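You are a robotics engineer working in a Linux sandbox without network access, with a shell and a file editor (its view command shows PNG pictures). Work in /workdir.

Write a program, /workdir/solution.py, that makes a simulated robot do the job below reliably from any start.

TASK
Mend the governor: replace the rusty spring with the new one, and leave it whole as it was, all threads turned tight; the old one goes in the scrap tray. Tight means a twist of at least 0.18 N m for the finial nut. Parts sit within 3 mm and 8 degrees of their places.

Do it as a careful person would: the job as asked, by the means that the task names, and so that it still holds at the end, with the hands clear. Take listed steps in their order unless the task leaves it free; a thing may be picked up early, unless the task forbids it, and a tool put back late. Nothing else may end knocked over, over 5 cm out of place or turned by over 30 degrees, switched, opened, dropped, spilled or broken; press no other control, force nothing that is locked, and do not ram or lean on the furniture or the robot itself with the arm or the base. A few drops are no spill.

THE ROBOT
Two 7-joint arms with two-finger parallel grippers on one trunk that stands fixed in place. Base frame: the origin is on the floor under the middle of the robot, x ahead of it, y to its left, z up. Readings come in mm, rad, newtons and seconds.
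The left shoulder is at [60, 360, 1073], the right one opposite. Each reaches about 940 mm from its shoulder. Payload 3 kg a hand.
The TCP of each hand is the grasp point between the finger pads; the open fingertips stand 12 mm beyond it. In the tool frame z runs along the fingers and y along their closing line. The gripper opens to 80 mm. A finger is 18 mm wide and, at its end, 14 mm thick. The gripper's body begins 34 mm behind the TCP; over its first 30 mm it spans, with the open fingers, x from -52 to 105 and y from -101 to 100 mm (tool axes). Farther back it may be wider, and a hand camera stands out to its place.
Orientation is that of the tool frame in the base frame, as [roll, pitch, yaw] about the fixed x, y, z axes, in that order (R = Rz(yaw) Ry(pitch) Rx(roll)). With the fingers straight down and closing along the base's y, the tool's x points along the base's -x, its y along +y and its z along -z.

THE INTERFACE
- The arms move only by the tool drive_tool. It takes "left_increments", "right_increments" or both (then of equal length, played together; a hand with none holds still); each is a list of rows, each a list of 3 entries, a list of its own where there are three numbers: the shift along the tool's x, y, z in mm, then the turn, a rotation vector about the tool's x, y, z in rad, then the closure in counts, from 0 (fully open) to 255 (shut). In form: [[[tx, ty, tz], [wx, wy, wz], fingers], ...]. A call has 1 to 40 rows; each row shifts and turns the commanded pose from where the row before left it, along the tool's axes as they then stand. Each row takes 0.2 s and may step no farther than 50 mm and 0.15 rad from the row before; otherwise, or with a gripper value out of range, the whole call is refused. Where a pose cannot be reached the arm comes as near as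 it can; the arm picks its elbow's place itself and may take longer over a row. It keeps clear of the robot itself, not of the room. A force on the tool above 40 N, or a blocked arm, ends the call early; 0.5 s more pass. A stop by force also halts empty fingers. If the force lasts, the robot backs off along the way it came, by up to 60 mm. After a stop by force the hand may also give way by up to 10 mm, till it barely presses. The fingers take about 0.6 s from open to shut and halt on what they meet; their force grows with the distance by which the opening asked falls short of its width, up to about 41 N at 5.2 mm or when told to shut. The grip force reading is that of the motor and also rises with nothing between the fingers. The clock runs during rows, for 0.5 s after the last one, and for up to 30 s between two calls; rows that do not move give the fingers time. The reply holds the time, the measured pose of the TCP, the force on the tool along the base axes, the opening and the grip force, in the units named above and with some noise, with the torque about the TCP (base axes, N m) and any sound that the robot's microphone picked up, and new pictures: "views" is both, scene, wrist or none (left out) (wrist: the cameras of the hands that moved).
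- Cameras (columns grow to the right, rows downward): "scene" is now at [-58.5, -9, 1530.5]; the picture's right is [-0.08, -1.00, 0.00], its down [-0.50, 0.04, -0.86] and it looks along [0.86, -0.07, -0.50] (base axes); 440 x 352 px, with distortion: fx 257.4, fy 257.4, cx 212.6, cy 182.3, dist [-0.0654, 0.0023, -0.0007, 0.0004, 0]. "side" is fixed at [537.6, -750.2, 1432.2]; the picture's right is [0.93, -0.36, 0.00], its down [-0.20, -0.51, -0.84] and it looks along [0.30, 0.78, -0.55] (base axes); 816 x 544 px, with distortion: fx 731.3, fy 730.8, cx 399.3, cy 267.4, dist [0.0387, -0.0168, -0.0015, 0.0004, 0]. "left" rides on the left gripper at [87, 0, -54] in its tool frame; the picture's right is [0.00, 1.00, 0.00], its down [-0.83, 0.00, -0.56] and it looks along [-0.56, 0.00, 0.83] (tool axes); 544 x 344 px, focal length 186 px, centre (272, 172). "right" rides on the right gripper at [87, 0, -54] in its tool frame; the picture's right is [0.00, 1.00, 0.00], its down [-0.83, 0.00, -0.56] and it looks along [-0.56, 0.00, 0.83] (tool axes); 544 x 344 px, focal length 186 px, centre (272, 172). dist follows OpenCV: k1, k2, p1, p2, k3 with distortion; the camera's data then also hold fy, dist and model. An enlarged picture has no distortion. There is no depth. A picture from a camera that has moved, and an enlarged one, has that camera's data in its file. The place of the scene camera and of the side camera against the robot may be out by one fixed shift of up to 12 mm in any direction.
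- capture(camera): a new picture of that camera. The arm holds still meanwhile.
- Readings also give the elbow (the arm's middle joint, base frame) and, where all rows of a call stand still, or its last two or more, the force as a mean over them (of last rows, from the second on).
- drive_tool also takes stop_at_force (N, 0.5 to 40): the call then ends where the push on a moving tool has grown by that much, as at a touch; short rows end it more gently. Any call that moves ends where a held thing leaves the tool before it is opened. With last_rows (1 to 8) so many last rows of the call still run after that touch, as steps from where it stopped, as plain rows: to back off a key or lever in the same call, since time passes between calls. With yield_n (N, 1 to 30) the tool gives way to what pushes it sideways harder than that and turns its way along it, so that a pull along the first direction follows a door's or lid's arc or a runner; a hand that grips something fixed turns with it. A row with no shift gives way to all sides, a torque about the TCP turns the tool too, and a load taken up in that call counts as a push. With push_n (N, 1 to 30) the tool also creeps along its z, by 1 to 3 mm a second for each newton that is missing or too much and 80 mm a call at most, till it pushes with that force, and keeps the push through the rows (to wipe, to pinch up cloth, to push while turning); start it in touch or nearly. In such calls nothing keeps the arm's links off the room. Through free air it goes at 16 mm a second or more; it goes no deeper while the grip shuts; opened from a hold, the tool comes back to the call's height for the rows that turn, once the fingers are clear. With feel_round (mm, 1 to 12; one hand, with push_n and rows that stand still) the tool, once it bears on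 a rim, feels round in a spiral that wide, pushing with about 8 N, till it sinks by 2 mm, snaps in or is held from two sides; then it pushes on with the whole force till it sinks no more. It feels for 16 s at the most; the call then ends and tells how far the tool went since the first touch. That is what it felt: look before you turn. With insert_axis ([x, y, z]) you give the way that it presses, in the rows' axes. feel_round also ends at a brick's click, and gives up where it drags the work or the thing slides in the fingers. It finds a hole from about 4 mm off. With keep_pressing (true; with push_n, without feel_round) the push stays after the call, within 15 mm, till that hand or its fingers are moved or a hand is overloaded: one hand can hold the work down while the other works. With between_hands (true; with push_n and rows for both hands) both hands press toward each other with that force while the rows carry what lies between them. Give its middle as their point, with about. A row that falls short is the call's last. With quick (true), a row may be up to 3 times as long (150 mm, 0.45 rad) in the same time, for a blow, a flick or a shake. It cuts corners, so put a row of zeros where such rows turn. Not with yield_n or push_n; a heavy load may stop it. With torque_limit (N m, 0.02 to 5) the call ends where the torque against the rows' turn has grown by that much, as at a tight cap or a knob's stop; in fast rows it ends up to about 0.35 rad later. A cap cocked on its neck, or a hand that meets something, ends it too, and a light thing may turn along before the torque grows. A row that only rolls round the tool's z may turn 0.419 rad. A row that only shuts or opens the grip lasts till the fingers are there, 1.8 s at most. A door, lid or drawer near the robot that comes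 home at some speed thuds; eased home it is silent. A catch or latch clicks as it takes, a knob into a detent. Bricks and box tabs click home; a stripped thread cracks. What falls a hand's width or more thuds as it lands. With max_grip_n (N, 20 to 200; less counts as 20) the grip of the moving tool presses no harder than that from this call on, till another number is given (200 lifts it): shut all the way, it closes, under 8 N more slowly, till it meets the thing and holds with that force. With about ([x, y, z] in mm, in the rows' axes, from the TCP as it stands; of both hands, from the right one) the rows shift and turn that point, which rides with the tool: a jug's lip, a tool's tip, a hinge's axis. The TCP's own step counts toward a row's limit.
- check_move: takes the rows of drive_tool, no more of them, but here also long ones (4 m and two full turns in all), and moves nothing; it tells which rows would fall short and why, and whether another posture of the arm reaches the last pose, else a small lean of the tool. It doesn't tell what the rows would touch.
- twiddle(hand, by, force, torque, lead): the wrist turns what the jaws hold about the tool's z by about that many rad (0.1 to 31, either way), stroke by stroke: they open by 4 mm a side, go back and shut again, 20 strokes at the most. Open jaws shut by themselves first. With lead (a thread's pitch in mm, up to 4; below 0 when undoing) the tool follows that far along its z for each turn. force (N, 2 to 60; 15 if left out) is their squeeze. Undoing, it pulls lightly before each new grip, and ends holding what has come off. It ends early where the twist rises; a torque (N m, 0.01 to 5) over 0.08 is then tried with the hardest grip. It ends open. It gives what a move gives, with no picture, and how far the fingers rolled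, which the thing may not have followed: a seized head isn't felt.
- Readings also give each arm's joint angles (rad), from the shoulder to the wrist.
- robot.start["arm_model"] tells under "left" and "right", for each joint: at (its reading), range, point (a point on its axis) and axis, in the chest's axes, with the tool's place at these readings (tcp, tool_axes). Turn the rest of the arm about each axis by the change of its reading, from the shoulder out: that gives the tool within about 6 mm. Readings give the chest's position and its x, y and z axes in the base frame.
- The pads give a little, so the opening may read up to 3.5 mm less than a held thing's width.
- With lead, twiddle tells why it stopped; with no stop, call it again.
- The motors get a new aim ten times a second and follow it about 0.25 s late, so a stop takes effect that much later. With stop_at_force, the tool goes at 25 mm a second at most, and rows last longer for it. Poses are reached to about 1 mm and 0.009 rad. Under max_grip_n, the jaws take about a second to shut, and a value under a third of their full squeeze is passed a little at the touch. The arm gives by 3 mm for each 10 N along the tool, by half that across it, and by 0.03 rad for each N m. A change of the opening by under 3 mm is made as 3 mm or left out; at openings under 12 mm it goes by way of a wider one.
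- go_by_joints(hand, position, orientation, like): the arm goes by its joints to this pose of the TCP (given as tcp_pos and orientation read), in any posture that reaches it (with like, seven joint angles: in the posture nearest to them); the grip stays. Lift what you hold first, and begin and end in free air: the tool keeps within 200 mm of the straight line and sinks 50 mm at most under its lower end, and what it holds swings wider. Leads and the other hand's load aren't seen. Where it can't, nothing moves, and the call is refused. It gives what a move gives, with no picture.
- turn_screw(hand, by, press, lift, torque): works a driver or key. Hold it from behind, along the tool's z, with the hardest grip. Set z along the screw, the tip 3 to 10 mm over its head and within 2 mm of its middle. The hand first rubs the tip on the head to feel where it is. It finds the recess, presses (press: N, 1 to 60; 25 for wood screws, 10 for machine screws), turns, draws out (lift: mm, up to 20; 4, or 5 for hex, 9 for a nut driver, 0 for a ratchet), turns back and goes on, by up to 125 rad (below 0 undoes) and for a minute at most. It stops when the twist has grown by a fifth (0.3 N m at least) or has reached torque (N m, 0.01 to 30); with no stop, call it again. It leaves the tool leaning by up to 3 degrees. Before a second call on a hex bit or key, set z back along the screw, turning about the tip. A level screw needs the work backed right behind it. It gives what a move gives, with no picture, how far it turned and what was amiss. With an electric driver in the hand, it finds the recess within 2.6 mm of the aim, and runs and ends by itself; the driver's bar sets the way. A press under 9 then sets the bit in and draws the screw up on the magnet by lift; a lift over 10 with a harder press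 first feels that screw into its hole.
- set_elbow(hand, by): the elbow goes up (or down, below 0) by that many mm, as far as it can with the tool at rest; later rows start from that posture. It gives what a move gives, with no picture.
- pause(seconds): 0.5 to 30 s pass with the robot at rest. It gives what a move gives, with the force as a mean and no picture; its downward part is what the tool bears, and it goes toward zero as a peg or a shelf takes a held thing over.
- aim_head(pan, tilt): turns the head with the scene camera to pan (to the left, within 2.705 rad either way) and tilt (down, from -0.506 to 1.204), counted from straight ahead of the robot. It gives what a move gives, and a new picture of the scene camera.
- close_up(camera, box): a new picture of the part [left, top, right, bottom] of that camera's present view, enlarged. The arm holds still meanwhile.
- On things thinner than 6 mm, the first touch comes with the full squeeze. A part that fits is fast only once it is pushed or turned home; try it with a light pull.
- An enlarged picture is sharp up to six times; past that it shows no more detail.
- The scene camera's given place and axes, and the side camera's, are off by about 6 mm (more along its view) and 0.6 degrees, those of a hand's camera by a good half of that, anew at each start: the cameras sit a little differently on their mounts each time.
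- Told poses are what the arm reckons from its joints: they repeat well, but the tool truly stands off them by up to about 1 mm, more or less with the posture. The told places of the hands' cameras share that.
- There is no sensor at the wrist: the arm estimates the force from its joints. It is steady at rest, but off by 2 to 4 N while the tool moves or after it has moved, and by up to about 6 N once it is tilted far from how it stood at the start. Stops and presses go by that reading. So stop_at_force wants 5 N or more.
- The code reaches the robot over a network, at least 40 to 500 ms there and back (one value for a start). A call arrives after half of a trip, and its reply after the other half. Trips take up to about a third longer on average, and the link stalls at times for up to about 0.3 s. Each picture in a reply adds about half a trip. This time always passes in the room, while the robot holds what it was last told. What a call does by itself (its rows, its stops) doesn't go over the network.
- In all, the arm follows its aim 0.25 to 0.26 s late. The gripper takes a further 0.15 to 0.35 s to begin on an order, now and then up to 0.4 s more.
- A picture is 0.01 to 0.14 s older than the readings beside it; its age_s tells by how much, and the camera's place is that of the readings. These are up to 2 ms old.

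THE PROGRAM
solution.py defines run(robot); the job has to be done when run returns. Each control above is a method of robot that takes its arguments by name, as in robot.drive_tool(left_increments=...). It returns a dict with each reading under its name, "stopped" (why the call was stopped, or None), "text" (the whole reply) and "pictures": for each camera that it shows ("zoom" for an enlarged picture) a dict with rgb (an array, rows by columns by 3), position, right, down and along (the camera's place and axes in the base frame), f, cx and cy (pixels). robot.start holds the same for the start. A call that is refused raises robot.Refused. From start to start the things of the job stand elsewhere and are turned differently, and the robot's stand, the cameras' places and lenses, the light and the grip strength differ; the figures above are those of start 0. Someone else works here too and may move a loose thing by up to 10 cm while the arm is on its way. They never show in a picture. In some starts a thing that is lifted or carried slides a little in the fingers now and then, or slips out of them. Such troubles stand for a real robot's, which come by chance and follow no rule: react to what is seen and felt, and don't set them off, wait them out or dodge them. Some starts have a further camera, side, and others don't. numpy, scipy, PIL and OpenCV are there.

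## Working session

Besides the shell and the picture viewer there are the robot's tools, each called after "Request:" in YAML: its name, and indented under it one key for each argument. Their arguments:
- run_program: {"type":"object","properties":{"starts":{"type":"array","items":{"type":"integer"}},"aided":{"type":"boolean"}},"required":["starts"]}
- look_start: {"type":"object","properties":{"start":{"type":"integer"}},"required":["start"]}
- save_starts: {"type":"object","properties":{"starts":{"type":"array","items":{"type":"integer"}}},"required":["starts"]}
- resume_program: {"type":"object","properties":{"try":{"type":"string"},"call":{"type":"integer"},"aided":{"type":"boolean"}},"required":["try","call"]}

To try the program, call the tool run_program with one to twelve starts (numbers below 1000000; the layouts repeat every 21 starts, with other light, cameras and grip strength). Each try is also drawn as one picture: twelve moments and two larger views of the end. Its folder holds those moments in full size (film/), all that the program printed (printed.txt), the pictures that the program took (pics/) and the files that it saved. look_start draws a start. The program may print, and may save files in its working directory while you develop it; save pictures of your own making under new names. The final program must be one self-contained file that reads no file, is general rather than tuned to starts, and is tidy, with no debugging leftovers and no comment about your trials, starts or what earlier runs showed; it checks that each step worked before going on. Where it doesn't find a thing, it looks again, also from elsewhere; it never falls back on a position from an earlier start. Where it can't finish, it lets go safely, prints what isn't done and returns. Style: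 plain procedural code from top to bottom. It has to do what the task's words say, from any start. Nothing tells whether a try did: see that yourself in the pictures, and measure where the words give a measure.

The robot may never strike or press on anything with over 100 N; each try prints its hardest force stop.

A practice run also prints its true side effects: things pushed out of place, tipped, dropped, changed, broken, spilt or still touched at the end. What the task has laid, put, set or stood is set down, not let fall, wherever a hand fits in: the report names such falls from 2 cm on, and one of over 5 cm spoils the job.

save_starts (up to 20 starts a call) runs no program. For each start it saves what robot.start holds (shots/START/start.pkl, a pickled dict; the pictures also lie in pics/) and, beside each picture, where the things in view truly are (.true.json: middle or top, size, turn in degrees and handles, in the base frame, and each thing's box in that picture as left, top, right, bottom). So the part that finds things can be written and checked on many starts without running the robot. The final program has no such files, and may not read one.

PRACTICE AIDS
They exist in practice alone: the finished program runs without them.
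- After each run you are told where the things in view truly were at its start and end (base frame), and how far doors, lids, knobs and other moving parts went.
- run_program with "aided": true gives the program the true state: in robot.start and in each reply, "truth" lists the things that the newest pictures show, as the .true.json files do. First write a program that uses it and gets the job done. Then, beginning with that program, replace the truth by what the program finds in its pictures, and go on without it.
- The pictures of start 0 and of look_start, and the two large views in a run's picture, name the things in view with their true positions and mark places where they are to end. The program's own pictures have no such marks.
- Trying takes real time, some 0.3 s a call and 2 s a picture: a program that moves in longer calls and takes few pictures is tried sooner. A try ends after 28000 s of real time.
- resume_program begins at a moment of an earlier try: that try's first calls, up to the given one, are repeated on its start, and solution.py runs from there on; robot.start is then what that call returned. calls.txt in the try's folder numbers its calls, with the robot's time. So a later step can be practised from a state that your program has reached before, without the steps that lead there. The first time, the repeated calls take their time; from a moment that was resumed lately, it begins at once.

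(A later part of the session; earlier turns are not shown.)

```bash
cd /workdir && wc -l dev/src/*.py && cat dev/src/60_steps.py
```

```text
   44 dev/src/10_head.py
   53 dev/src/20_geom.py
  121 dev/src/30_arm.py
  109 dev/src/35_model.py
   63 dev/src/40_vision.py
  172 dev/src/42_fit.py
  108 dev/src/44_map.py
  192 dev/src/50_motion.py
  188 dev/src/55_look.py
  500 dev/src/60_steps.py
 1550 total


# ---------------------------------------------------------------- choosing grips and places

def grip_of(tilt, height, back):
    """The hand's pose in the part's frame."""
    return hand_pose(UP * height, 0, tilt) @ pose_at(-back * UP)


def grips_of(name):
    """The part's grips, first with the hand's camera on top, then with the hand turned over."""
    return [grip_of(*numbers) @ pose_at(turn=roll * UP) for roll, numbers in product((0, np.pi), THINGS[name].grips)]


def opening_for(name):
    return 2 * THINGS[name].radius + 15


def rise_from(job, pose):
    """How far a part has to go straight up from this pose to be free."""
    return job.bench + SPINDLE_TIP + 14 - pose[2, 3] if on_spindle(job, pose) else 30.0


def holds(job, name, poses, grip):
    """Those of the part's poses in which the hand can have it by this grip, the roomiest first."""
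    gone = [other for other, pose in job.places.items()
            if on_spindle(job, pose) and THINGS[other].seat >= THINGS[name].seat]
    hands = [shifted(pose @ grip, max(job.bench - lowest_of(name, pose), 0) * UP) for pose in poses]
    return [poses[i] for i in ranked(job, hands, opening_for(name), solids(job, name, *gone), rise_from(job, poses[0]))]


def seats(job, name, grip):
    """The poses in which this grip lets the working hand seat the part; the nut is turned from above."""
    if job.hand != job.main or (name == "nut" and grip[2, 2] > -0.99):
        return []
    return holds(job, name, alike(name, seat_of(job, name)), grip)


def can_roll(name, place):
    """Springs and sleeve roll when they lie, and either of their ends can then be the top."""
    return THINGS[name].rests == (0, 90) and tilt_of(place) > 60


def grasps(job, name, place, grips):
    """Yields the part's pose at this place with one of the grips that takes it there."""
    poses = alike(name, place)
    if can_roll(name, place):
        poses += alike(name, place @ pose_at(UP * THINGS[name].length, (np.pi, 0, 0)))
    for grip in grips:
        for pose in holds(job, name, poses, grip)[:9:3]:
            yield pose, grip


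def true_grasps(job, name):
    """Yields the grasps for the part where it is, those first with which it can be seated."""
    others = []
    for pose, grip in grasps(job, name, job.places[name], grips_of(name)):
        if seats(job, name, grip):
            yield pose, grip
        elif not on_spindle(job, pose):
            others.append((pose, grip))
    yield from others


def hands_at(point, opening):
    """Hand poses at the point with every heading, upright and leaning every way, and their fingertips' corners."""
    leans = np.vstack([(0, 0, 0)] + [ring(np.radians(lean), 0, 36) for lean in (8, 14, 20, 26, 32, 38, 44)])
    hands = np.array([pose_at(point, lean) for lean in leans])[:, None] @ [
        hand_pose((0, 0, 0), heading, 0) for heading in range(0, 360, 15)]
    hands = hands.reshape(-1, 4, 4)
    corners = box_corners(finger_boxes(opening)[::2]).reshape(-1, 3)
    return hands, corners @ hands[:, :3, :3].transpose(0, 2, 1) + point


def rough_grasps(job, name):
    """Yields pinches from any side, the head by its highest ball; they serve only to move the part."""
    place = job.places[name]
    cores = carried(place, BALL_CENTRES if name == "head" else shape_of(name)[0][0].mean(0)[None])
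    hands, tips = hands_at(cores[cores[:, 2].argmax()], WIDE)
    back = np.maximum((tips[..., 2].min(1) - lowest_of(name, place) - 2.5) / hands[:, 2, 2], 0)
    usable = (back < 10) & (np.abs(hands[:, 2, 1]) < 0.45) & (not on_spindle(job, place))
    if name == "head":
        usable &= np.abs(hands[:, :3, 1] @ place[:3, 2]) < 0.4
    for aside in (0, 5, -5) if usable.any() else ():
        near = [hand @ pose_at((aside, 0, -distance)) for hand, distance in zip(hands[usable], back[usable])]
        for i in ranked(job, near, WIDE, solids(job), 30, -back[usable] / 8)[:15:3]:
            yield place, np.linalg.inv(place) @ near[i]


def shifts_to_room(job, name):
    """Free ways for the part over the bench, first those after which it can be taken.

    A part that can roll goes only along its axis or across it.
    """
    place, things = job.places[name], solids(job, name)
    solid, middle = solid_of(name, place), middle_of(name, place)
    ways = carried(pose_at(turn=UP * bearing(place[:3, 2])), ring(1, 0, 4 if can_roll(name, place) else 12))
    cells, rated = bench_cells(job), []
    for length, forward in product((90, 55, 30, 15), ways):
        shift = length * forward
        gaps = [gap_between(solid + [*forward * part, 0], things) for part in np.arange(length, 10, -10)]
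        bare = job.bare.ravel()[np.linalg.norm(cells - middle - shift, axis=2).argmin()]
        if min(gaps) > -1 and (bare > 25 or length < 40):
            there = SimpleNamespace(**{**vars(job), "places": {**job.places, name: shifted(place, shift)}})
            taken = next(chain(true_grasps(there, name), rough_grasps(there, name)), None) is not None
            rated.append((100 * taken + min(gaps[0], 40) + 15 * forward @ toward_shoulder(job, middle), shift))
    return [shift for _, shift in sorted(rated, key=lambda pair: -pair[0])]


def pushes(job, name):
    """Yields the shut hand's first and last pose for a push, and the length of its rows.

    Where the hand can't follow a part that rolls, a short, brisk, rising stroke sets it rolling.
    """
    place, things = job.places[name], solids(job, name)
    solid, middle = solid_of(name, place), middle_of(name, place)
    hands, tips = hands_at(middle, 0)
    offsets = np.column_stack([-12 * hands[:, :2, 2], lowest_of(name, place) + 3 - tips[..., 2].min(1)])
    for shift in shifts_to_room(job, name):
        length = np.linalg.norm(shift)
        forward = shift / length
        behind = (solid[:, :3] @ forward - solid[:, 3]).min() - 6 - ((tips + offsets[:, None]) @ forward).max(1)
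        starts = [shifted(hand, offset) for hand, offset in zip(hands, offsets + np.outer(behind, forward))]
        strokes = [((6 + length) * forward, 6)]
        rolls = can_roll(name, place) and abs(forward @ place[:3, 2]) < 0.1
        if rolls and length > 60 and np.linalg.norm(middle + 2 * shift - job.stand[:3, 3]) < 210:
            strokes += [(run * (forward + 1.05 * UP), 50) for run in (19, 18, 17, 15)]
        for stroke, stride in strokes:
            for i in ranked(job, [shifted(start, stroke) for start in starts], 0, things, 30)[:20]:
                end = shifted(starts[i], stroke)
                if all(ranked(job, [pose], 0, things, 30) for pose in way(starts[i], end, 15)):
                    yield starts[i], end, stride
                    break


def parking_spots(job, name):
    """Bare spots near the governor, the best first.

    They leave room for the head and round the new spring, and lie apart from those that this part has had.
    """
    cells, bare = bench_cells(job)[::4, ::4].reshape(-1, 3), job.bare[::4, ::4].ravel()
    size = 38 if name == "head" else 14
    distance = np.linalg.norm(cells - job.stand[:3, 3], axis=1)
    usable = (bare > size + 4) & (distance > 75) & (distance < 200)
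    cells, bare, distance = cells[usable], bare[usable] - size, distance[usable]
    taken, wanted = solids(job, name), [job.tall, balls_at(job.tried_spots, 40)]
    if name == "nut" and on_spindle(job, job.places.get("head", job.stand)):
        wanted += [balls_at(spot + 20 * UP, 45) for spot in parking_spots(job, "head")[:1]]
    if not on_spindle(job, job.places.get("new spring", seat_of(job, "new spring"))):
        room = lattice([-20, 20], np.arange(-90, 91, 30), [-60, -110, -160, -210])
        wanted += [balls_at(carried(pose @ grip, room), 25)
                   for pose, grip in islice(true_grasps(job, "new spring"), 1)]
    free, spare = (np.array([gap_between(balls_at(cell + 20 * UP, size), balls) for cell in cells])
                   for balls in (taken, np.vstack(wanted)))
    reach = np.linalg.norm((cells - job.arms[job.main].points[0])[:, :2], axis=1)
    merit = (np.minimum(bare, 30) + np.minimum(free, 45) + 2 * np.minimum(spare, 20)
             - 0.1 * distance - 0.3 * np.maximum(np.abs(reach - 600) - 80, 0))
    return [cells[i] for i in np.argsort(-merit) if free[i] > 8]


def leavings(job, name, spot, tilt):
    """The poses in which the held part can be let down on the spot, tilted away from the hand."""
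    grip = np.linalg.inv(job.in_hand)
    hanging = [resting(name, spot + 4 * UP, heading, np.copysign(tilt, grip[0, 2])) for heading in range(0, 360, 10)]
    return [shifted(pose, -4 * UP) for pose in holds(job, name, hanging, grip)[:4:3]]


def parking_poses(job, name):
    """Yields poses in which to leave the held part, as upright as can be.

    First come those from which it can be seated, then those from which it can be set more upright.
    """
    hand, part, spots = job.hand, THINGS[name], parking_spots(job, name)
    tilts = [tilt_of(held_pose(job))] if job.rough else [0, part.lean / 2, part.lean, *part.rests[1:]]
    take_arm(job, job.main)
    seating = [grip for grip in grips_of(name) if seats(job, name, grip)]
    take_arm(job, hand)
    for aim, tilt, spot in product(("seat", "right", None), tilts, spots[:40:2] + spots[40:200:8]):
        grips = seating if aim == "seat" else [grip_of(*numbers) for numbers in part.grips if numbers[0] < tilt + 5]
        for pose in leavings(job, name, spot, tilt):
            settled = pose if tilt > part.lean else resting(name, spot, np.degrees(bearing(pose[:3, 0])), 0)
            take_arm(job, job.main)
            useful = aim is None or next(grasps(job, name, settled, grips), None)
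            take_arm(job, hand)
            if useful:
                yield pose


def tray_poses(job, name):
    """Yields poses in the middle of the tray, the part leaning no more than the hand needs."""
    for tilt in (14, 30, 50, 90):
        yield from leavings(job, name, job.places["tray"][:3, 3] + 4 * UP, tilt)


# ---------------------------------------------------------------- handling the parts

def held_pose(job):
    return tool_pose(job) @ job.in_hand


def holding(job):
    """Tells whether the part is still between the fingers; if it is gone, they open."""
    if job.held:
        width = reading(job, "grip_width")
        if not (12 < width < WIDE - 4 if job.rough else abs(width - 2 * THINGS[job.held].radius) < 4):
            print(f"The {job.held} is not in the fingers.")
            job.held, job.lost_over_spindle = None, np.linalg.norm((held_pose(job) - job.stand)[:2, 3]) < 40
            set_opening(job, WIDE if job.rough else 40)
    return job.held is not None


def rise(job, height, **options):
    return move_straight(job, shifted(tool_pose(job), height * UP), **options)


def hover_for(job, hand):
    """Where the hand waits before and after this pose: back along its fingers or, for lack of room, above it."""
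    back = hand @ pose_at(-HOVER * UP)
    return back if ranked(job, [back], float(reading(job, "grip_width")), solids(job), 1) else shifted(hand, HOVER * UP)


def back_off(job):
    move_straight(job, hover_for(job, tool_pose(job)), 12)


def let_go(job):
    """Opens and backs off. A part that was let go leaning has to be found anew, any other is looked at."""
    name, pose, job.held = job.held, held_pose(job), None
    set_opening(job, opening_for(name))
    back_off(job)
    job.lost_over_spindle = on_spindle(job, pose)
    if tilt_of(pose) < 6 and not job.rough:
        job.places[name] = pose
        confirm(job, name)


def spin_to_middle(job):
    """The turn of the upright hand that brings its wrist to the middle of its range."""
    return (job.arm.limits[6].mean() - reading(job, "joint angles")[6]) * np.sign(job.arm.axes[6, 2])


def turn_nut(job, sense, **options):
    """Turns the nut down (1) or up (-1) in strokes, the hand keeping level with it, and ends holding it."""
    height, turned = held_pose(job)[2, 3] - job.bench, 0.0
    for _ in range(8):
        reply = call(job, "twiddle", hand=job.hand, by=sense * 12.5, force=22, lead=sense * PITCH, **options)
        if reading(job, "grip_width") < 2 * THINGS["nut"].radius + 3:
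            break
        job.arm.closure = closure_for(opening_for("nut"))
        turned += reply["fingers rolled"]
        foot = np.clip(height - turned * PITCH / (2 * np.pi), THINGS["nut"].seat, THINGS["nut"].seat + THREAD)
        grip, spin = grip_of(*THINGS["nut"].grips[0]), spin_to_middle(job)
        level = pose_at(job.stand[:3, 3] + foot * UP, UP * (spin_of(tool_pose(job)) + spin)) @ grip
        drive(job, rows_along(job, way(tool_pose(job), level, 5, spin)))
        lift_elbow(job)
        job.in_hand = np.linalg.inv(grip)
        if reply["stopped"] or abs(turned) > 60:
            break
    set_opening(job, 0)


def nudge(job, name):
    """Pushes a part that no hand can take toward more room."""
    for _ in able_arms(job, pushes, name) if not on_spindle(job, job.places[name]) else ():
        set_opening(job, 0)
        for start, end, stride in islice(pushes(job, name), 6):
            if travel(job, shifted(start, 30 * UP), start):
                if not move_straight(job, start, 4, stop_at_force=8):
                    move_straight(job, end, stride)
                move_straight(job, shifted(tool_pose(job), 30 * UP + 0.1 * (start - end)[:3, 3]))
                del job.places[name]
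                job.lost_over_spindle = False
                return
    raise RuntimeError(f"neither hand finds a way to the {name}")


def approach(job, name):
    """Brings a hand to hover before the part and returns the grip; after misses it passes over the best."""
    for job.rough, ways, opening in ((False, true_grasps, opening_for(name)), (True, rough_grasps, WIDE)):
        for _ in able_arms(job, ways, name):
            if job.hand == job.helper and not learn_eye(job, name):
                return None
            set_opening(job, opening)
            choices = islice(ways(job, name), 15)
            for pose, grip in chain(list(islice(choices, job.misses + 1))[::-1], choices):
                if travel(job, hover_for(job, pose @ grip), pose @ grip):
                    job.places[name] = pose
                    return grip
    nudge(job, name)
    return None


def pick(job, name):
    """Tries to take the part and to lift it free; a nut on its thread is unscrewed first."""
    unwind(job)
    grip = approach(job, name)
    if grip is None or not (on_spindle(job, job.places[name]) or confirm(job, name)):
        return
    move_straight(job, hover_for(job, job.places[name] @ grip))
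    pose = job.places.pop(name)
    move_straight(job, pose @ grip, 6, stop_at_force=8)
    miss = (np.linalg.inv(tool_pose(job)) @ pose @ grip)[:3, 3]
    if np.linalg.norm(miss) < 4:
        set_opening(job, 0)
        job.held, job.in_hand = name, shifted(np.linalg.inv(grip), miss * [1, 0, 1])
    if not holding(job):
        job.misses, job.lost_over_spindle = job.misses + 1, on_spindle(job, pose)
        back_off(job)
        return
    if name == "nut" and on_spindle(job, pose) and (job.misses or height_over_seat(job, name, pose) < THREAD - 2):
        turn_nut(job, -1)
    goal = pose[2, 3] + rise_from(job, pose)
    for _ in range(3):
        if not holding(job) or not rise(job, goal - held_pose(job)[2, 3], stride=10, stop_at_force=15):
            return
    job.misses += 1
    if holding(job):
        let_go(job)


def check_grip(job):
    """Looks how the part sits between the fingers, and tells whether that is much as it was."""
    tool, pose = tool_pose(job), held_pose(job)
    views = [look(job, middle_of(job.held, pose), 20 + span_of(job.held))]
    seen, found = best_pose(job.held, views, [pose], [1.5, 0, 1.5, 0, 0.05, 0], tool[:3, :3])
    if found < SURE:
        swivels = [tool @ pose_at(turn=(0, angle, 0)) @ job.in_hand for angle in np.linspace(-0.8, 0.8, 9)]
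        swivelled, better = best_pose(job.held, views, swivels, [2, 0, 2, 0, 0.15, 0], tool[:3, :3])
        if better > found + 0.08:
            seen, found = swivelled, better
    if found < SURE - 0.15:
        return True
    job.in_hand = np.linalg.inv(tool) @ seen
    return seen[:3, 2] @ pose[:3, 2] > 0.99


def carry(job, goals):
    """Brings the held part over the first of these poses that it can reach, and returns that one."""
    for goal in islice(goals, 12):
        above, grip = shifted(goal, UP * rise_from(job, goal)), np.linalg.inv(job.in_hand)
        arrived = travel(job, above @ grip, goal @ grip)
        if not holding(job) or (arrived and not job.rough and not check_grip(job)):
            return None
        if arrived:
            move_straight(job, above @ np.linalg.inv(job.in_hand))
            return goal if holding(job) else None
    return None


def lower(job, goal):
    """Lets the held part down till it bears on something; returns how high over the goal it is then."""
    for _ in range(3):
        before = held_pose(job)[2, 3] - goal[2, 3]
        rise(job, -before - 4, stride=3, stop_at_force=6)
        after = held_pose(job)[2, 3] - goal[2, 3]
        if not holding(job) or after < 2 or before - after < 2:
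            break
    return after


def set_down(job, goals):
    """Sets the held part down at one of these poses; where something is in the way, it notes that."""
    goal = carry(job, goals)
    if goal is None:
        return
    job.tried_spots.append(goal[:3, 3])
    height = lower(job, goal)
    if holding(job) and height > (25 if job.rough else 8):
        job.bare = np.minimum(job.bare, np.linalg.norm((bench_cells(job) - goal[:3, 3])[..., :2], axis=2) - 20)
        rise(job, 30)
    elif holding(job):
        let_go(job)


def feel_for_hole(job):
    down = tool_pose(job)[:3, :3].T @ -UP
    drive(job, [[[0, 0, 0], [0, 0, 0], job.arm.closure]] * 3, push_n=8, feel_round=4, insert_axis=down.tolist())


def tighten(job):
    """Starts the gripped nut under a light press, screws it down, and tells whether it then stands the twist."""
    def rolls(angle, count):
        return [[[0, 0, 0], [0, 0, angle], job.arm.closure]] * count

    drive(job, rolls(-0.15, int(spin_to_middle(job) / 0.15)) + rolls(0.15, 15), push_n=6)
    for _ in range(3):
        if not holding(job):
            break
        turn_nut(job, 1, torque=TWIST)
        if holding(job) and "torque" in (drive(job, rolls(0.05, 12), torque_limit=TWIST) or ""):
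            return True
    return False


def put_on_spindle(job, name):
    """Lets the held part down the spindle to its seat, or the nut onto its thread and screws it down."""
    goal = carry(job, seats(job, name, np.linalg.inv(job.in_hand))[::2])
    if goal is None:
        return
    if name == "nut":
        goal = shifted(goal, UP * THREAD)
    for _ in range(5):
        height = lower(job, goal)
        if height < 1.5 or not holding(job):
            break
        feel_for_hole(job)
        if held_pose(job)[2, 3] > goal[2, 3] + height - 1:
            break
    if holding(job) and held_pose(job)[2, 3] - goal[2, 3] > (2 if name == "nut" else 8):
        rise(job, rise_from(job, held_pose(job)), stride=10, stop_at_force=15)
        return
    if holding(job) and name == "nut":
        job.tight = tighten(job)
    if holding(job):
        let_go(job)


def put_in_tray(job, name):
    """Makes sure where the tray is, and sets the held part down in it."""
    tray = job.places["tray"]
    pose, found = best_pose("tray", two_views(job, "tray", middle_of("tray", tray), 215), [tray], [6, 6, 0, 0, 0, 0.1])
    if found > SURE:
        job.places["tray"] = pose
    else:
        job.lost_over_spindle = False
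        find(job, "tray")
    if holding(job):
        set_down(job, tray_poses(job, name))


def has_arrived(job, name, target):
    pose = job.places[name]
    if target == "bench":
        return not on_spindle(job, pose)
    if target == "tray":
        local = carried(np.linalg.inv(job.places["tray"]), middle_of(name, pose))
        return (np.abs(local) < TRAY - [10, 10, 0]).all()
    turn = np.degrees(bearing(pose[:3, 0]) - bearing(seat_of(job, name)[:3, 0]))
    if not on_spindle(job, pose) or (name == "head" and abs(wrapped(turn, 120)) > 4.5):
        return False
    height = abs(height_over_seat(job, name, pose))
    return height < 3 and job.tight if name == "nut" else height < 4.5


def bring(job, name, target):
    """Gets the part to the bench, the tray or the spindle. If its grip doesn't serve, it is put down and taken anew."""
    job.misses, job.tried_spots, tries = 0, [], 0
    for _ in range(30):
        if not holding(job):
            if name not in job.places:
                change_arm(job, job.main)
                find(job, name)
            if has_arrived(job, name, target):
                return
            pick(job, name)
            tries = 3 if job.rough else 0
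        elif target == "tray" and tries < 3:
            put_in_tray(job, name)
            tries += 1
        elif target == "spindle" and tries < 3 and seats(job, name, np.linalg.inv(job.in_hand)):
            put_on_spindle(job, name)
            tries += 1
        else:
            set_down(job, parking_poses(job, name))
    raise RuntimeError(f"the {name} doesn't get to the {target}")


def give_up(job):
    """Sets down what the hand still holds: on a bare spot, or else right where it is."""
    if holding(job):
        set_down(job, parking_poses(job, job.held))
    if holding(job):
        lower(job, job.stand)
    if holding(job):
        let_go(job)


# ---------------------------------------------------------------- the job

def run(robot):
    hands = ("left", "right")
    job = SimpleNamespace(robot=robot, readings=robot.start,
                          arms={hand: arm_model(robot.start, hand) for hand in hands},
                          eyes={hand: eye_of(robot.start, hand) for hand in hands},
                          stand=pose_at(), tall=np.zeros((0, 4)), clutter=np.zeros((0, 4)), places={},
                          tried_spots=[], held=None, rough=False, tight=False, lost_over_spindle=False)
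    steps = [("nut", "bench"), ("head", "bench"), ("sleeve", "bench"), ("rusty spring", "tray"),
             ("new spring", "spindle"), ("sleeve", "spindle"), ("head", "spindle"), ("nut", "spindle")]
    try:
        views = find_governor(job)
        find(job, "tray", views)
        find(job, "new spring", views)
        while steps:
            bring(job, *steps[0])
            del steps[0]
        print("The governor is mended.")
    except (RuntimeError, robot.Refused) as trouble:
        print(f"Stopped: {trouble}. Not done:", ", ".join(f"{name} to the {target}" for name, target in steps))
        give_up(job)
    rest_arm(job)
```

```bash
cd /workdir && cat dev/src/55_look.py
```

```text
# ---------------------------------------------------------------- looking with the hand's camera

def eye_of(start, hand):
    """The hand's camera: its told seat on the tool, and the correction to that once it is known."""
    view = view_of(start["pictures"][hand])
    tool = pose_at(start[f"{hand}_tcp_pos"], Rotation.from_euler("xyz", start[f"{hand}_orientation"]).as_rotvec())
    return SimpleNamespace(seat=np.linalg.inv(tool) @ view.told, mount=np.eye(4), cast=view.cast, f=view.f,
                           centre=view.centre)


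def camera_at(job, tool):
    eye = job.eyes[job.hand]
    return SimpleNamespace(pose=tool @ eye.seat @ eye.mount, f=eye.f, centre=eye.centre, dist=(0, 0))


def look(job, point=None, span=100):
    """A new view: all that the camera sees, or so many mm round the point, enlarged."""
    eye, tool = job.eyes[job.hand], tool_pose(job)
    if point is None:
        picture = call(job, "capture", camera=job.hand)["pictures"][job.hand]
    else:
        camera = camera_at(job, tool)
        depth = (point - camera.pose[:3, 3]) @ camera.pose[:3, 2]
        half = eye.centre * np.clip(span / 2 / depth * eye.f / eye.centre[1], 1 / 6, 0.9)
        middle = np.clip(pixels(camera, point), half, 2 * eye.centre - half)
        box = np.concatenate([middle - half, middle + half]).astype(int).tolist()
        picture = call(job, "close_up", camera=job.hand, box=box)["pictures"]["zoom"]
    view = view_of(picture, eye.cast, eye.mount)
    view.covers = list(carried(tool, box_corners(finger_boxes(float(reading(job, "grip_width"))))))
    return view


def circle_over(job, centre, height):
    """Turns the hand over the centre so that its camera faces four ways, and yields at each."""
    toward = toward_shoulder(job, centre)
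    sense = np.sign(job.arm.axes[6, 2])
    rolled = np.sign(reading(job, "joint angles")[6] - job.arm.limits[6].mean()) or 1
    for turn in rolled * sense * np.array([135, 45, -45, -135]):
        heading = np.degrees(bearing(toward)) - 45 * sense + turn
        if travel(job, hand_pose(centre + 70 * toward + height * UP, heading, 0)):
            yield


def span_of(name):
    return {"tray": 170, "head": 85}.get(name, 50)


def two_views(job, name, point, span):
    """Enlarged views of a thing at this point, from two sides that nothing hides."""
    things, views = solids(job, name), []
    heights = (170, 240) if name == "tray" else (90, 150, 230)
    poses = [hand_pose(point + back * toward_shoulder(job, point) + height * UP, heading, 0)
             for back, height, heading in product((0, 70, 150), heights, range(0, 360, 30))]

    def worth(pose):
        camera = camera_at(job, pose)
        eye = camera.pose[:3, 3]
        line = (eye - point) / np.linalg.norm(eye - point)
        across, down = pixels(camera, point) / camera.centre - 1
        if abs(across) > 0.6 or not -0.7 < down < 0.1 or rod_gap(point + 35 * line, eye, 18, things) < 0:
            return -9.0
        apart = min([0.9] + [np.linalg.norm(line + rays(view, pixels(view, point)[None])) for view in views])
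        hidden = max(-rod_gap(point + 15 * line, eye, 12, things), 0)
        return 3 * apart - np.linalg.norm(eye - point) / 150 - 2 * abs(line[2] - 0.8) - hidden / 12

    for _ in range(2):
        order = ranked(job, poses, float(reading(job, "grip_width")), solids(job), 0, [worth(pose) for pose in poses])
        if any(travel(job, poses[i]) for i in order[:5]):
            views.append(look(job, point, span))
    return views


def seen_on_spindle(job, name):
    """Looks whether a part that was lost over the spindle is on it, and notes it if so."""
    seat = seat_of(job, name)
    turns = np.arange(0, 2, 0.35) if name == "head" else [0]
    guesses = [seat @ pose_at(height * UP, turn * UP)
               for height, turn in product(np.arange(0, SPINDLE_TIP - THINGS[name].seat, 7), turns)]
    views = two_views(job, name, middle_of(name, seat), 120)
    pose, found = best_pose(name, views, guesses, [0.5, 0.5, 4, 0.02, 0.02, 0.2])
    if found > SURE and height_over_seat(job, name, pose) > -3:
        job.places[name] = pose
    return name in job.places


def find(job, name, views=()):
    """Seeks a thing, in these views first and then from other places, and notes its pose."""
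    job.places.pop(name, None)
    for turn, offset in enumerate(((0, 0, 0), (-60, 90, 30), (-60, -90, 30), (0, 0, 0))):
        if job.lost_over_spindle and seen_on_spindle(job, name):
            return
        views = views or [look(job) for _ in circle_over(job, job.stand[:3, 3] + offset, 300)]
        if len(views) > 2:
            map_bench(job, views)
            for spot in likely_places(job, name, views, known_pieces(job) if turn < 3 else ())[:3]:
                pose, found = lying_pose(name, two_views(job, name, spot + 14 * UP, 45 + span_of(name)), spot)
                if found > SURE:
                    job.places[name] = pose
                    return
        views = ()
    raise RuntimeError(f"the {name} is nowhere to be seen")


def learn_eye(job, name):
    """Finds how the helping hand's camera sits from a part whose pose is known; forgets that if it is gone."""
    pose = job.places[name]
    views = two_views(job, name, middle_of(name, pose), 110)
    _, mount, found = fit_with_camera(views, THINGS[name].colour, *shape_of(name), pose, [0.5, 0.5, 0.5, 0])
    if found > SURE:
        job.eyes[job.hand].mount = mount
    else:
        del job.places[name]
    return name in job.places


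def confirm(job, name):
    """Looks from where the hand is whether the thing is at its noted pose; corrects or forgets that."""
    pose = job.places.pop(name)
    job.lost_over_spindle, spread = on_spindle(job, pose), [4, 4, 0.3, 0, 0, 0.15]
    if job.lost_over_spindle:
        pose, spread = pose_at([*job.stand[:2, 3], pose[2, 3]], UP * bearing(pose[:3, 0])), [1, 1, 2.5, 0, 0, 0.1]
    pose, found = best_pose(name, [look(job, middle_of(name, pose), 30 + span_of(name))], [pose], spread)
    if found > SURE - 0.1:
        job.places[name] = pose
    return name in job.places


def fit_governor(job, views, stand):
    """Finds the whole governor's pose and the seat of the camera that took these views."""
    head, nut = pose_at(UP * THINGS["head"].seat, UP * np.radians(30)), pose_at(UP * THINGS["nut"].seat)
    (balls, hubs), (knobs, _) = shape_of("head"), shape_of("nut")
    pieces = [carried(head, ball) for ball in balls] + [carried(nut, knob) for knob in knobs]
    covers = [carried(head, hub) for hub in hubs] + [drum(13.5, 72, 120), drum(17.5, 64, 72)]
    job.stand, job.eyes[job.hand].mount, found = fit_with_camera(views, "brass", pieces, covers, stand, [5, 5, 10, 0.1])
    job.bench = job.stand[2, 3]
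    return found


def survey(job, foot):
    """Measures the governor near this foot and maps the bench; returns the views, or None if it isn't there."""
    job.stand, job.bench, job.tall = pose_at(foot), foot[2], balls_at(foot + 160 * UP, 70)
    pairs, close = [], []
    for _ in circle_over(job, foot, 335):
        high = look(job)
        move_straight(job, shifted(tool_pose(job), -45 * UP))
        pairs.append((high, look(job)))
        close.append(look(job, foot + 150 * UP, 110))
    if len(pairs) < 3 or fit_governor(job, close, rough_governor([high for high, _ in pairs], foot)) < SURE:
        return None
    views = job.first_views = [view for pair in pairs for view in pair]

    def make_map():
        for view in views:
            view.pose = view.told @ job.eyes[job.hand].mount
        job.stand = pulley_side(job.stand, views)
        job.tall = tall_things(pairs, job.stand)
        job.places = {name: seat_of(job, name) for name in ("rusty spring", "sleeve", "head", "nut")}
        map_bench(job, views)

    make_map()
    for tilt, height in ((0, 250), (48, 240)):
        poses = [hand_pose(job.stand[:3, 3] + height * UP, heading, tilt) for heading in range(0, 360, 10)]
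        if any(travel(job, poses[i]) for i in ranked(job, poses, 80, solids(job))[:5]):
            close.append(look(job, job.stand[:3, 3] + 150 * UP))
    fit_governor(job, close, job.stand)
    make_map()
    return views


def find_governor(job):
    """Spots the governor, chooses the arm that suits it and surveys it; looks round if it must."""
    views = [view_of(job.robot.start["pictures"][camera]) for camera in ("scene", "left", "right")]
    for pan in (0.5, -0.5, 0.0):
        foot, _ = spot_governor(views)
        job.bench = foot[2]
        job.main, job.helper = sorted(job.arms, key=lambda hand: abs(
            np.linalg.norm((foot - job.arms[hand].points[0])[:2]) - 690))
        take_arm(job, job.helper)
        change_arm(job, job.main)
        surveyed = survey(job, foot)
        if surveyed:
            return surveyed
        views.append(look(job))
        rest_arm(job)
        views.append(view_of(call(job, "aim_head", pan=pan, tilt=0.8)["pictures"]["scene"]))
    raise RuntimeError("the governor is nowhere to be seen")
```

```bash
cd /workdir && cat dev/src/10_head.py dev/src/20_geom.py dev/src/30_arm.py dev/src/35_model.py
```

```text
"""Mends the governor: the rusty spring comes out, the new one goes in, the nut is turned tight.

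Lengths are in mm, forces in N. A pose is a 4x4 matrix in the base frame. A part's own frame
has its origin in the middle of its foot and z along its bore.
"""
from contextlib import suppress
from itertools import chain, islice, product
from types import SimpleNamespace

import cv2
import numpy as np
from scipy import ndimage
from scipy.spatial import cKDTree
from scipy.spatial.transform import Rotation

UP = np.array([0.0, 0.0, 1.0])

# The things of the job. seat: the height of the foot over the bench when assembled; radius: where
# the fingers take it; period: the turn after which it looks the same; rests: the tilts at which it
# can lie; lean: the tilt from which it still drops back on its foot; grips: the hand's tilt against
# the bore, the height taken, and how far the hand stays back.
SPRING = dict(seat=72, length=27, radius=10.8, period=0, rests=(0, 90), lean=14,
              grips=[(50, 25, 0), (57, 25, 0), (80, 18, 7), (70, 19, 7), (90, 18, 7), (60, 19, 7), (50, 19, 7),
                     (0, 25, 0), (12, 25, 0), (22, 25, 0), (35, 25, 0)])
THINGS = {
    "rusty spring": SimpleNamespace(colour="copper", **SPRING),
    "new spring": SimpleNamespace(colour="blue", **SPRING),
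    "sleeve": SimpleNamespace(colour="copper", seat=100, length=20, radius=12.8, period=0, rests=(0, 90), lean=30,
                              grips=[(48, 20, 0), (80, 11, 5), (65, 12, 5), (48, 13, 6), (90, 10, 5), (0, 18, 0),
                                     (25, 18, 0)]),
    "head": SimpleNamespace(colour="brass", seat=120, length=52, radius=12.0, period=120, rests=(0, 60, 111), lean=14,
                            grips=[(0, 53, 0), (25, 51, 0), (50, 49, 2), (70, 48, 5), (80, 47, 5), (90, 47, 5)]),
    "nut": SimpleNamespace(colour="brass", seat=172, length=26, radius=13.5, period=0, rests=(0, 90, 132), lean=44,
                           grips=[(0, 14, 0), (20, 12, 3), (42, 8, 7), (65, 6, 5), (80, 6, 5), (90, 6, 5),
                                  (110, 6, 5), (132, 6, 5)]),
    "tray": SimpleNamespace(colour="red", length=23, radius=65.0, period=180, rests=(0,)),
}
SPINDLE_TIP = 182       # over the bench
PITCH, THREAD = 1.25, 7   # of the nut's thread, and how far the nut goes down it
TWIST = 0.25            # N m
HOVER = 45              # the hand stands back by this much for its last look at a part
WIDE = 44               # the opening for a rough pinch
SURE = 0.6              # so much of a model's outline has to be seen for the thing to count as found
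HUES = {"brass": (30, 52), "copper": (12, 31), "warm": (14, 52), "red": (-14, 12), "blue": (200, 232)}


# ---------------------------------------------------------------- geometry

def pose_at(place=(0, 0, 0), turn=(0, 0, 0)):
    pose = np.eye(4)
    pose[:3, :3] = Rotation.from_rotvec(turn).as_matrix()
    pose[:3, 3] = place
    return pose


def carried(pose, points):
    """The points of a thing that stands at this pose."""
    return points @ pose[:3, :3].T + pose[:3, 3]


def shifted(pose, shift):
    moved = pose.copy()
    moved[:3, 3] += shift
    return moved


def hand_pose(place, heading, tilt):
    """The tool with its camera toward the heading and its fingers leaning that way (degrees)."""
    turned = pose_at(place, UP * np.radians(heading))
    return turned @ pose_at(turn=(0, -np.radians(tilt), 0)) @ pose_at(turn=(np.pi, 0, 0))


def leaning(axis):
    """The shortest turn that takes the vertical to this axis."""
    normal = np.cross(UP, axis)
    return normal / (np.linalg.norm(normal) + 1e-12) * np.arctan2(np.linalg.norm(normal), axis[2])


def tilt_of(pose):
    return np.degrees(np.arccos(np.clip(pose[2, 2], -1, 1)))


def bearing(vectors):
    return np.arctan2(vectors[..., 1], vectors[..., 0])


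def wrapped(angle, period=2 * np.pi):
    return (angle + period / 2) % period - period / 2


def ring(radius, height, count=24):
    angles = np.arange(count) * 2 * np.pi / count
    return np.column_stack([radius * np.cos(angles), radius * np.sin(angles), np.full(count, height)])


def lattice(*axes):
    return np.stack(np.meshgrid(*axes, indexing="ij"), axis=-1).astype(float)


# ---------------------------------------------------------------- the arm, and what it could hit

# The hand without its fingers, as boxes in the tool frame: lowest corner, highest corner.
HAND_BOXES = np.array([
    [[-21, -102, -45], [21, 102, -35]],
    [[-24, -102, -65], [24, 102, -45]],
    [[-28, -102, -90], [28, 102, -65]],
    [[-32, -102, -120], [32, 102, -90]],
    [[-52, -18, -84], [0, 18, -48]],
    [[29, -8, -100], [58, 8, -78]],
    [[58, -8, -90], [83, 8, -70]],
    [[77, -13, -72], [90, 13, -59]],
    [[85, -13, -85], [101, 13, -53]],
    [[98, -13, -77], [111, 13, -64]],
], float)
CORNERS = np.array(list(product((0, 1), repeat=3)))


def finger_boxes(opening):
    half = opening / 2
    boxes = np.array([[[-9, half, -8], [9, half + 14, 12]], [[-11, half, -34], [11, half + 24, -8]]])
    return np.concatenate([boxes, np.sort(boxes * [1, -1, 1], axis=1)])


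def box_corners(boxes):
    return boxes[:, CORNERS, [0, 1, 2]]


def arm_model(start, hand):
    """The joints' axes and the tool at the start readings, in the base frame."""
    model = start["arm_model"][hand]
    chest = pose_at(start["chest position"])
    chest[:3, :3] = np.transpose(start["chest axes"])
    tool = pose_at(model["tcp"])
    tool[:3, :3] = np.transpose(model["tool_axes"])
    axes = np.array(model["axis"]) @ chest[:3, :3].T
    return SimpleNamespace(at=np.array(model["at"]), limits=np.array(model["range"]), tool=chest @ tool, closure=0,
                           points=carried(chest, np.array(model["point"])),
                           axes=axes / np.linalg.norm(axes, axis=1, keepdims=True))


def arm_chain(arm, joints):
    """Tool poses, joint places and joint axes for rows of joint angles."""
    moved = np.tile(np.eye(4), (len(joints), 1, 1))
    points, axes = [], []
    for point, axis, angle in zip(arm.points, arm.axes, (joints - arm.at).T):
        points.append(moved[:, :3, :3] @ point + moved[:, :3, 3])
        axes.append(moved[:, :3, :3] @ axis)
        step = np.tile(np.eye(4), (len(joints), 1, 1))
        step[:, :3, :3] = Rotation.from_rotvec(np.outer(angle, axis)).as_matrix()
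        step[:, :3, 3] = point - step[:, :3, :3] @ point
        moved = moved @ step
    return moved @ arm.tool, np.stack(points, 1), np.stack(axes, 1)


def postures(arm, poses, joints, rounds=30, easing=0.7):
    """Joint angles for tool poses, found from the given ones, and how much room they leave (rad)."""
    middle, half = arm.limits.mean(1), np.ptp(arm.limits, axis=1) / 2
    for turn in range(rounds):
        tools, points, axes = arm_chain(arm, joints)
        twist = Rotation.from_matrix(poses[:, :3, :3] @ tools[:, :3, :3].transpose(0, 2, 1)).as_rotvec()
        error = np.hstack([(poses[:, :3, 3] - tools[:, :3, 3]) / 300, twist])
        rates = np.dstack([np.cross(axes, tools[:, None, :3, 3] - points) / 300, axes])
        inverse = rates @ np.linalg.inv(rates.transpose(0, 2, 1) @ rates + 1e-3 * np.eye(6))
        ease = -0.3 * ((joints - middle) / half) ** 9 - 0.1 * joints * [0, 0, 1, 0, 0, 0, 0]
        ease *= turn < easing * rounds
        step = ease + np.einsum("nij,nj->ni", inverse, error - np.einsum("nij,ni->nj", rates, ease))
        step *= np.minimum(1, 0.4 / (np.abs(step).max(1, keepdims=True) + 1e-9))
        joints = np.clip(joints + step, *arm.limits.T)
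    room = (half - np.abs(joints - middle)) - [0, 0, 0, 0.45, 0, 0, 0]
    return joints, np.where(np.linalg.norm(error, axis=1) < 0.005, room.min(1), -1.0)


def natural_postures(arm, poses):
    """The same with the elbow up: the start posture, swung toward each pose and rolled to it."""
    swing = bearing(poses[:, :3, 3] - arm.points[0]) - bearing(arm.tool[:3, 3] - arm.points[0])
    roll = np.array([spin_of(pose) for pose in poses]) - spin_of(arm.tool) - swing
    joints = np.tile(arm.at, (len(poses), 1))
    joints[:, 0] += swing * np.sign(arm.axes[0, 2])
    middle = arm.limits[6].mean()
    joints[:, 6] = middle + wrapped(joints[:, 6] + roll * np.sign(arm.axes[6, 2]) - middle)
    return postures(arm, poses, joints)


def spin_of(pose):
    """The heading that the tool's x would have with the fingers brought straight down."""
    x_axis = Rotation.from_rotvec(-leaning(-pose[:3, 2])).apply(pose[:3, 0])
    return bearing(x_axis)


def box_gap(boxes, balls):
    outside = np.maximum(boxes[:, None, 0] - balls[:, :3], balls[:, :3] - boxes[:, None, 1])
    return (np.linalg.norm(np.maximum(outside, 0), axis=2) - balls[:, 3]).min(initial=99.0)


def rod_gap(start, end, radius, balls):
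    along = np.clip((balls[:, :3] - start) @ (end - start) / ((end - start) @ (end - start)), 0, 1)
    distance = np.linalg.norm(balls[:, :3] - start - np.outer(along, end - start), axis=1)
    return (distance - balls[:, 3]).min(initial=199.0) - radius


def clearances(job, pose, joints, opening, solids):
    """How far fingers, hand and forearm stay beyond their safety margins; below 0 is too near."""
    def near(balls):
        local = np.column_stack([carried(np.linalg.inv(pose), balls[:, :3]), balls[:, 3]])
        return local[(np.abs(local[:, :3] - [30, 0, -55]) - local[:, 3:] < [115, 135, 100]).all(1)]

    def over_bench(boxes):
        return carried(pose, box_corners(boxes))[..., 2].min() - job.bench

    fingers, things = finger_boxes(opening), near(solids)
    _, (points,), (axes,) = arm_chain(job.arm, joints[None])
    wrist, flange = points[5], carried(pose, np.array([[0, 0, -130.0], [0, 0, -240.0]]))
    rods = [(flange[0], flange[1], 47), (points[6], wrist, 50), (wrist, points[3], 62),
            (wrist - 80 * axes[5], wrist + 80 * axes[5], 50)]
    return np.array([box_gap(fingers, things) - 1.5, 10 * (over_bench(fingers) - 1),
                     box_gap(HAND_BOXES, things) - 3, box_gap(HAND_BOXES, near(job.clutter)) - 3,
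                     over_bench(HAND_BOXES) - 6, min(rod_gap(*rod, solids) for rod in rods) - 3,
                     min(min(rod[0][2], rod[1][2]) - rod[2] for rod in rods) - job.bench - 20])


# ---------------------------------------------------------------- the things on the bench

BALL_CENTRES = ring(28.0, 20.0, 3) * [-1, 1, 1]      # of the head, whose x axis points between two balls
BALL_RADIUS = 9.1
BOLTS = lattice([-39, 39], [-29, 29], [11]).reshape(-1, 3)
TRAY = np.array([50.5, 65.2, 23.0])                  # half width, half length, height


def drum(radius, bottom, top):
    return np.vstack([ring(radius, bottom, 48), ring(radius, top, 48)])


def globe(centre, radius):
    return centre + np.vstack([ring(radius * np.cos(a), radius * np.sin(a)) for a in np.linspace(-1.45, 1.45, 13)])


def shape_of(name):
    """The convex pieces that have the thing's colour, and its other pieces."""
    if name == "tray":
        corners = lattice([-1, 1], [-1, 1], [0]).reshape(-1, 1, 3)
        rims = [corners * (TRAY - 9) + ring(radius, height) for radius, height in ((8, 0), (9, TRAY[2]))]
        return [np.reshape(rims, (-1, 3))], []
    if name == "head":
        hubs = [drum(13, 0, 6), drum(7, 6, 40), drum(12, 40, 52)]
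        return [globe(centre, BALL_RADIUS) for centre in BALL_CENTRES], hubs
    if name == "nut":
        return [drum(13.3, 0, 12), np.vstack([ring(3, 16), ring(5.1, 20), ring(0.8, 26)])], [drum(8, 12, 14)]
    return [drum(THINGS[name].radius, 0, THINGS[name].length)], []


def middle_of(name, pose):
    return carried(pose, UP * THINGS[name].length / 2)


def lowest_of(name, pose):
    return carried(pose, np.vstack(sum(shape_of(name), [])))[:, 2].min()


def resting(name, spot, heading, tilt):
    """The pose of a thing that rests on the spot, tilted toward the heading (degrees)."""
    pose = pose_at(turn=UP * np.radians(heading)) @ pose_at(turn=(0, np.radians(tilt), 0))
    return shifted(pose, spot - [*middle_of(name, pose)[:2], lowest_of(name, pose)])


def seat_of(job, name):
    """The part's pose in the whole governor."""
    return job.stand @ pose_at(UP * THINGS[name].seat, UP * np.radians(30))


def height_over_seat(job, name, pose):
    return pose[2, 3] - job.bench - THINGS[name].seat


def alike(name, pose):
    """The poses in which the part would take up the same room, its bore pointing the same way."""
    return [pose @ pose_at(turn=UP * np.radians(angle)) for angle in range(0, 360, THINGS[name].period or 10)]


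def on_spindle(job, pose):
    return np.linalg.norm((pose - job.stand)[:2, 3]) < 8 and pose[2, 3] > job.bench + 60


def balls_at(points, radius):
    points = np.reshape(points, (-1, 3))
    return np.column_stack([points, np.full(len(points), radius)])


def solid_of(name, pose):
    if name == "tray":
        grid = lattice(np.linspace(-1, 1, 15), np.linspace(-1, 1, 19), [1]) * (TRAY - [3, 3, 1])
        return balls_at(carried(pose, np.vstack([*grid[[0, -1], :, 0], *grid[:, [0, -1], 0]])), 3.0)
    part = THINGS[name]
    heights = np.arange(4, 14 if name == "nut" else part.length, 6.0)
    rim = np.vstack([ring(part.radius - 4, height, 8) for height in heights])
    balls = [balls_at(carried(pose, rim), 4.0), balls_at(carried(pose, UP * (part.length - 5)), 5.0)]
    if name == "head":
        balls.append(balls_at(carried(pose, BALL_CENTRES), BALL_RADIUS))
    return np.vstack(balls)


def stand_solid(stand):
    """Base plate, bolts, pedestal, gear, pulley and spindle; the stand's x points at the pulley."""
    pulley = np.vstack([ring(13, reach, 10)[:, [2, 0, 1]] + 53 * UP for reach in (48, 55)])
    pedestal = np.vstack([ring(*level, 14) for level in ((17, 9), (14, 26), (13, 36), (13, 46), (12, 67))])
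    shapes = [(lattice(np.linspace(-44, 44, 15), np.linspace(-34, 34, 12), [4]), 4), (pedestal, 5),
              (BOLTS - 2 * UP, 6), (lattice([20, 32], [0], [40, 53]), 10), (pulley, 6),
              (lattice([0], [0], np.arange(72, SPINDLE_TIP - 3, 3)), 4)]
    return np.vstack([balls_at(carried(stand, points), radius) for points, radius in shapes])


def solids(job, *without):
    """All that is known to stand on the bench, and the other arm's column, as rows of x, y, z and radius."""
    loose = [solid_of(name, pose) for name, pose in job.places.items() if name not in without]
    column = job.arm.points[0] * [1, -1, 1] - np.outer(np.arange(0, 301, 60), UP)
    return np.vstack([job.tall, stand_solid(job.stand), balls_at(column, 115), *loose])


def known_pieces(job):
    """Convex pieces that cover the governor's column and the parts whose places are known."""
    pieces = [carried(job.stand, drum(19, 8, 72)), carried(job.stand, drum(4, 72, SPINDLE_TIP))]
    for name, pose in job.places.items():
        pieces += [carried(pose, piece) for piece in sum(shape_of(name), []) if name != "tray"]
    return pieces


def gap_between(balls, others):
    return (np.linalg.norm(balls[:, None, :3] - others[:, :3], axis=2) - balls[:, 3:] - others[:, 3]).min(initial=99.0)
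```

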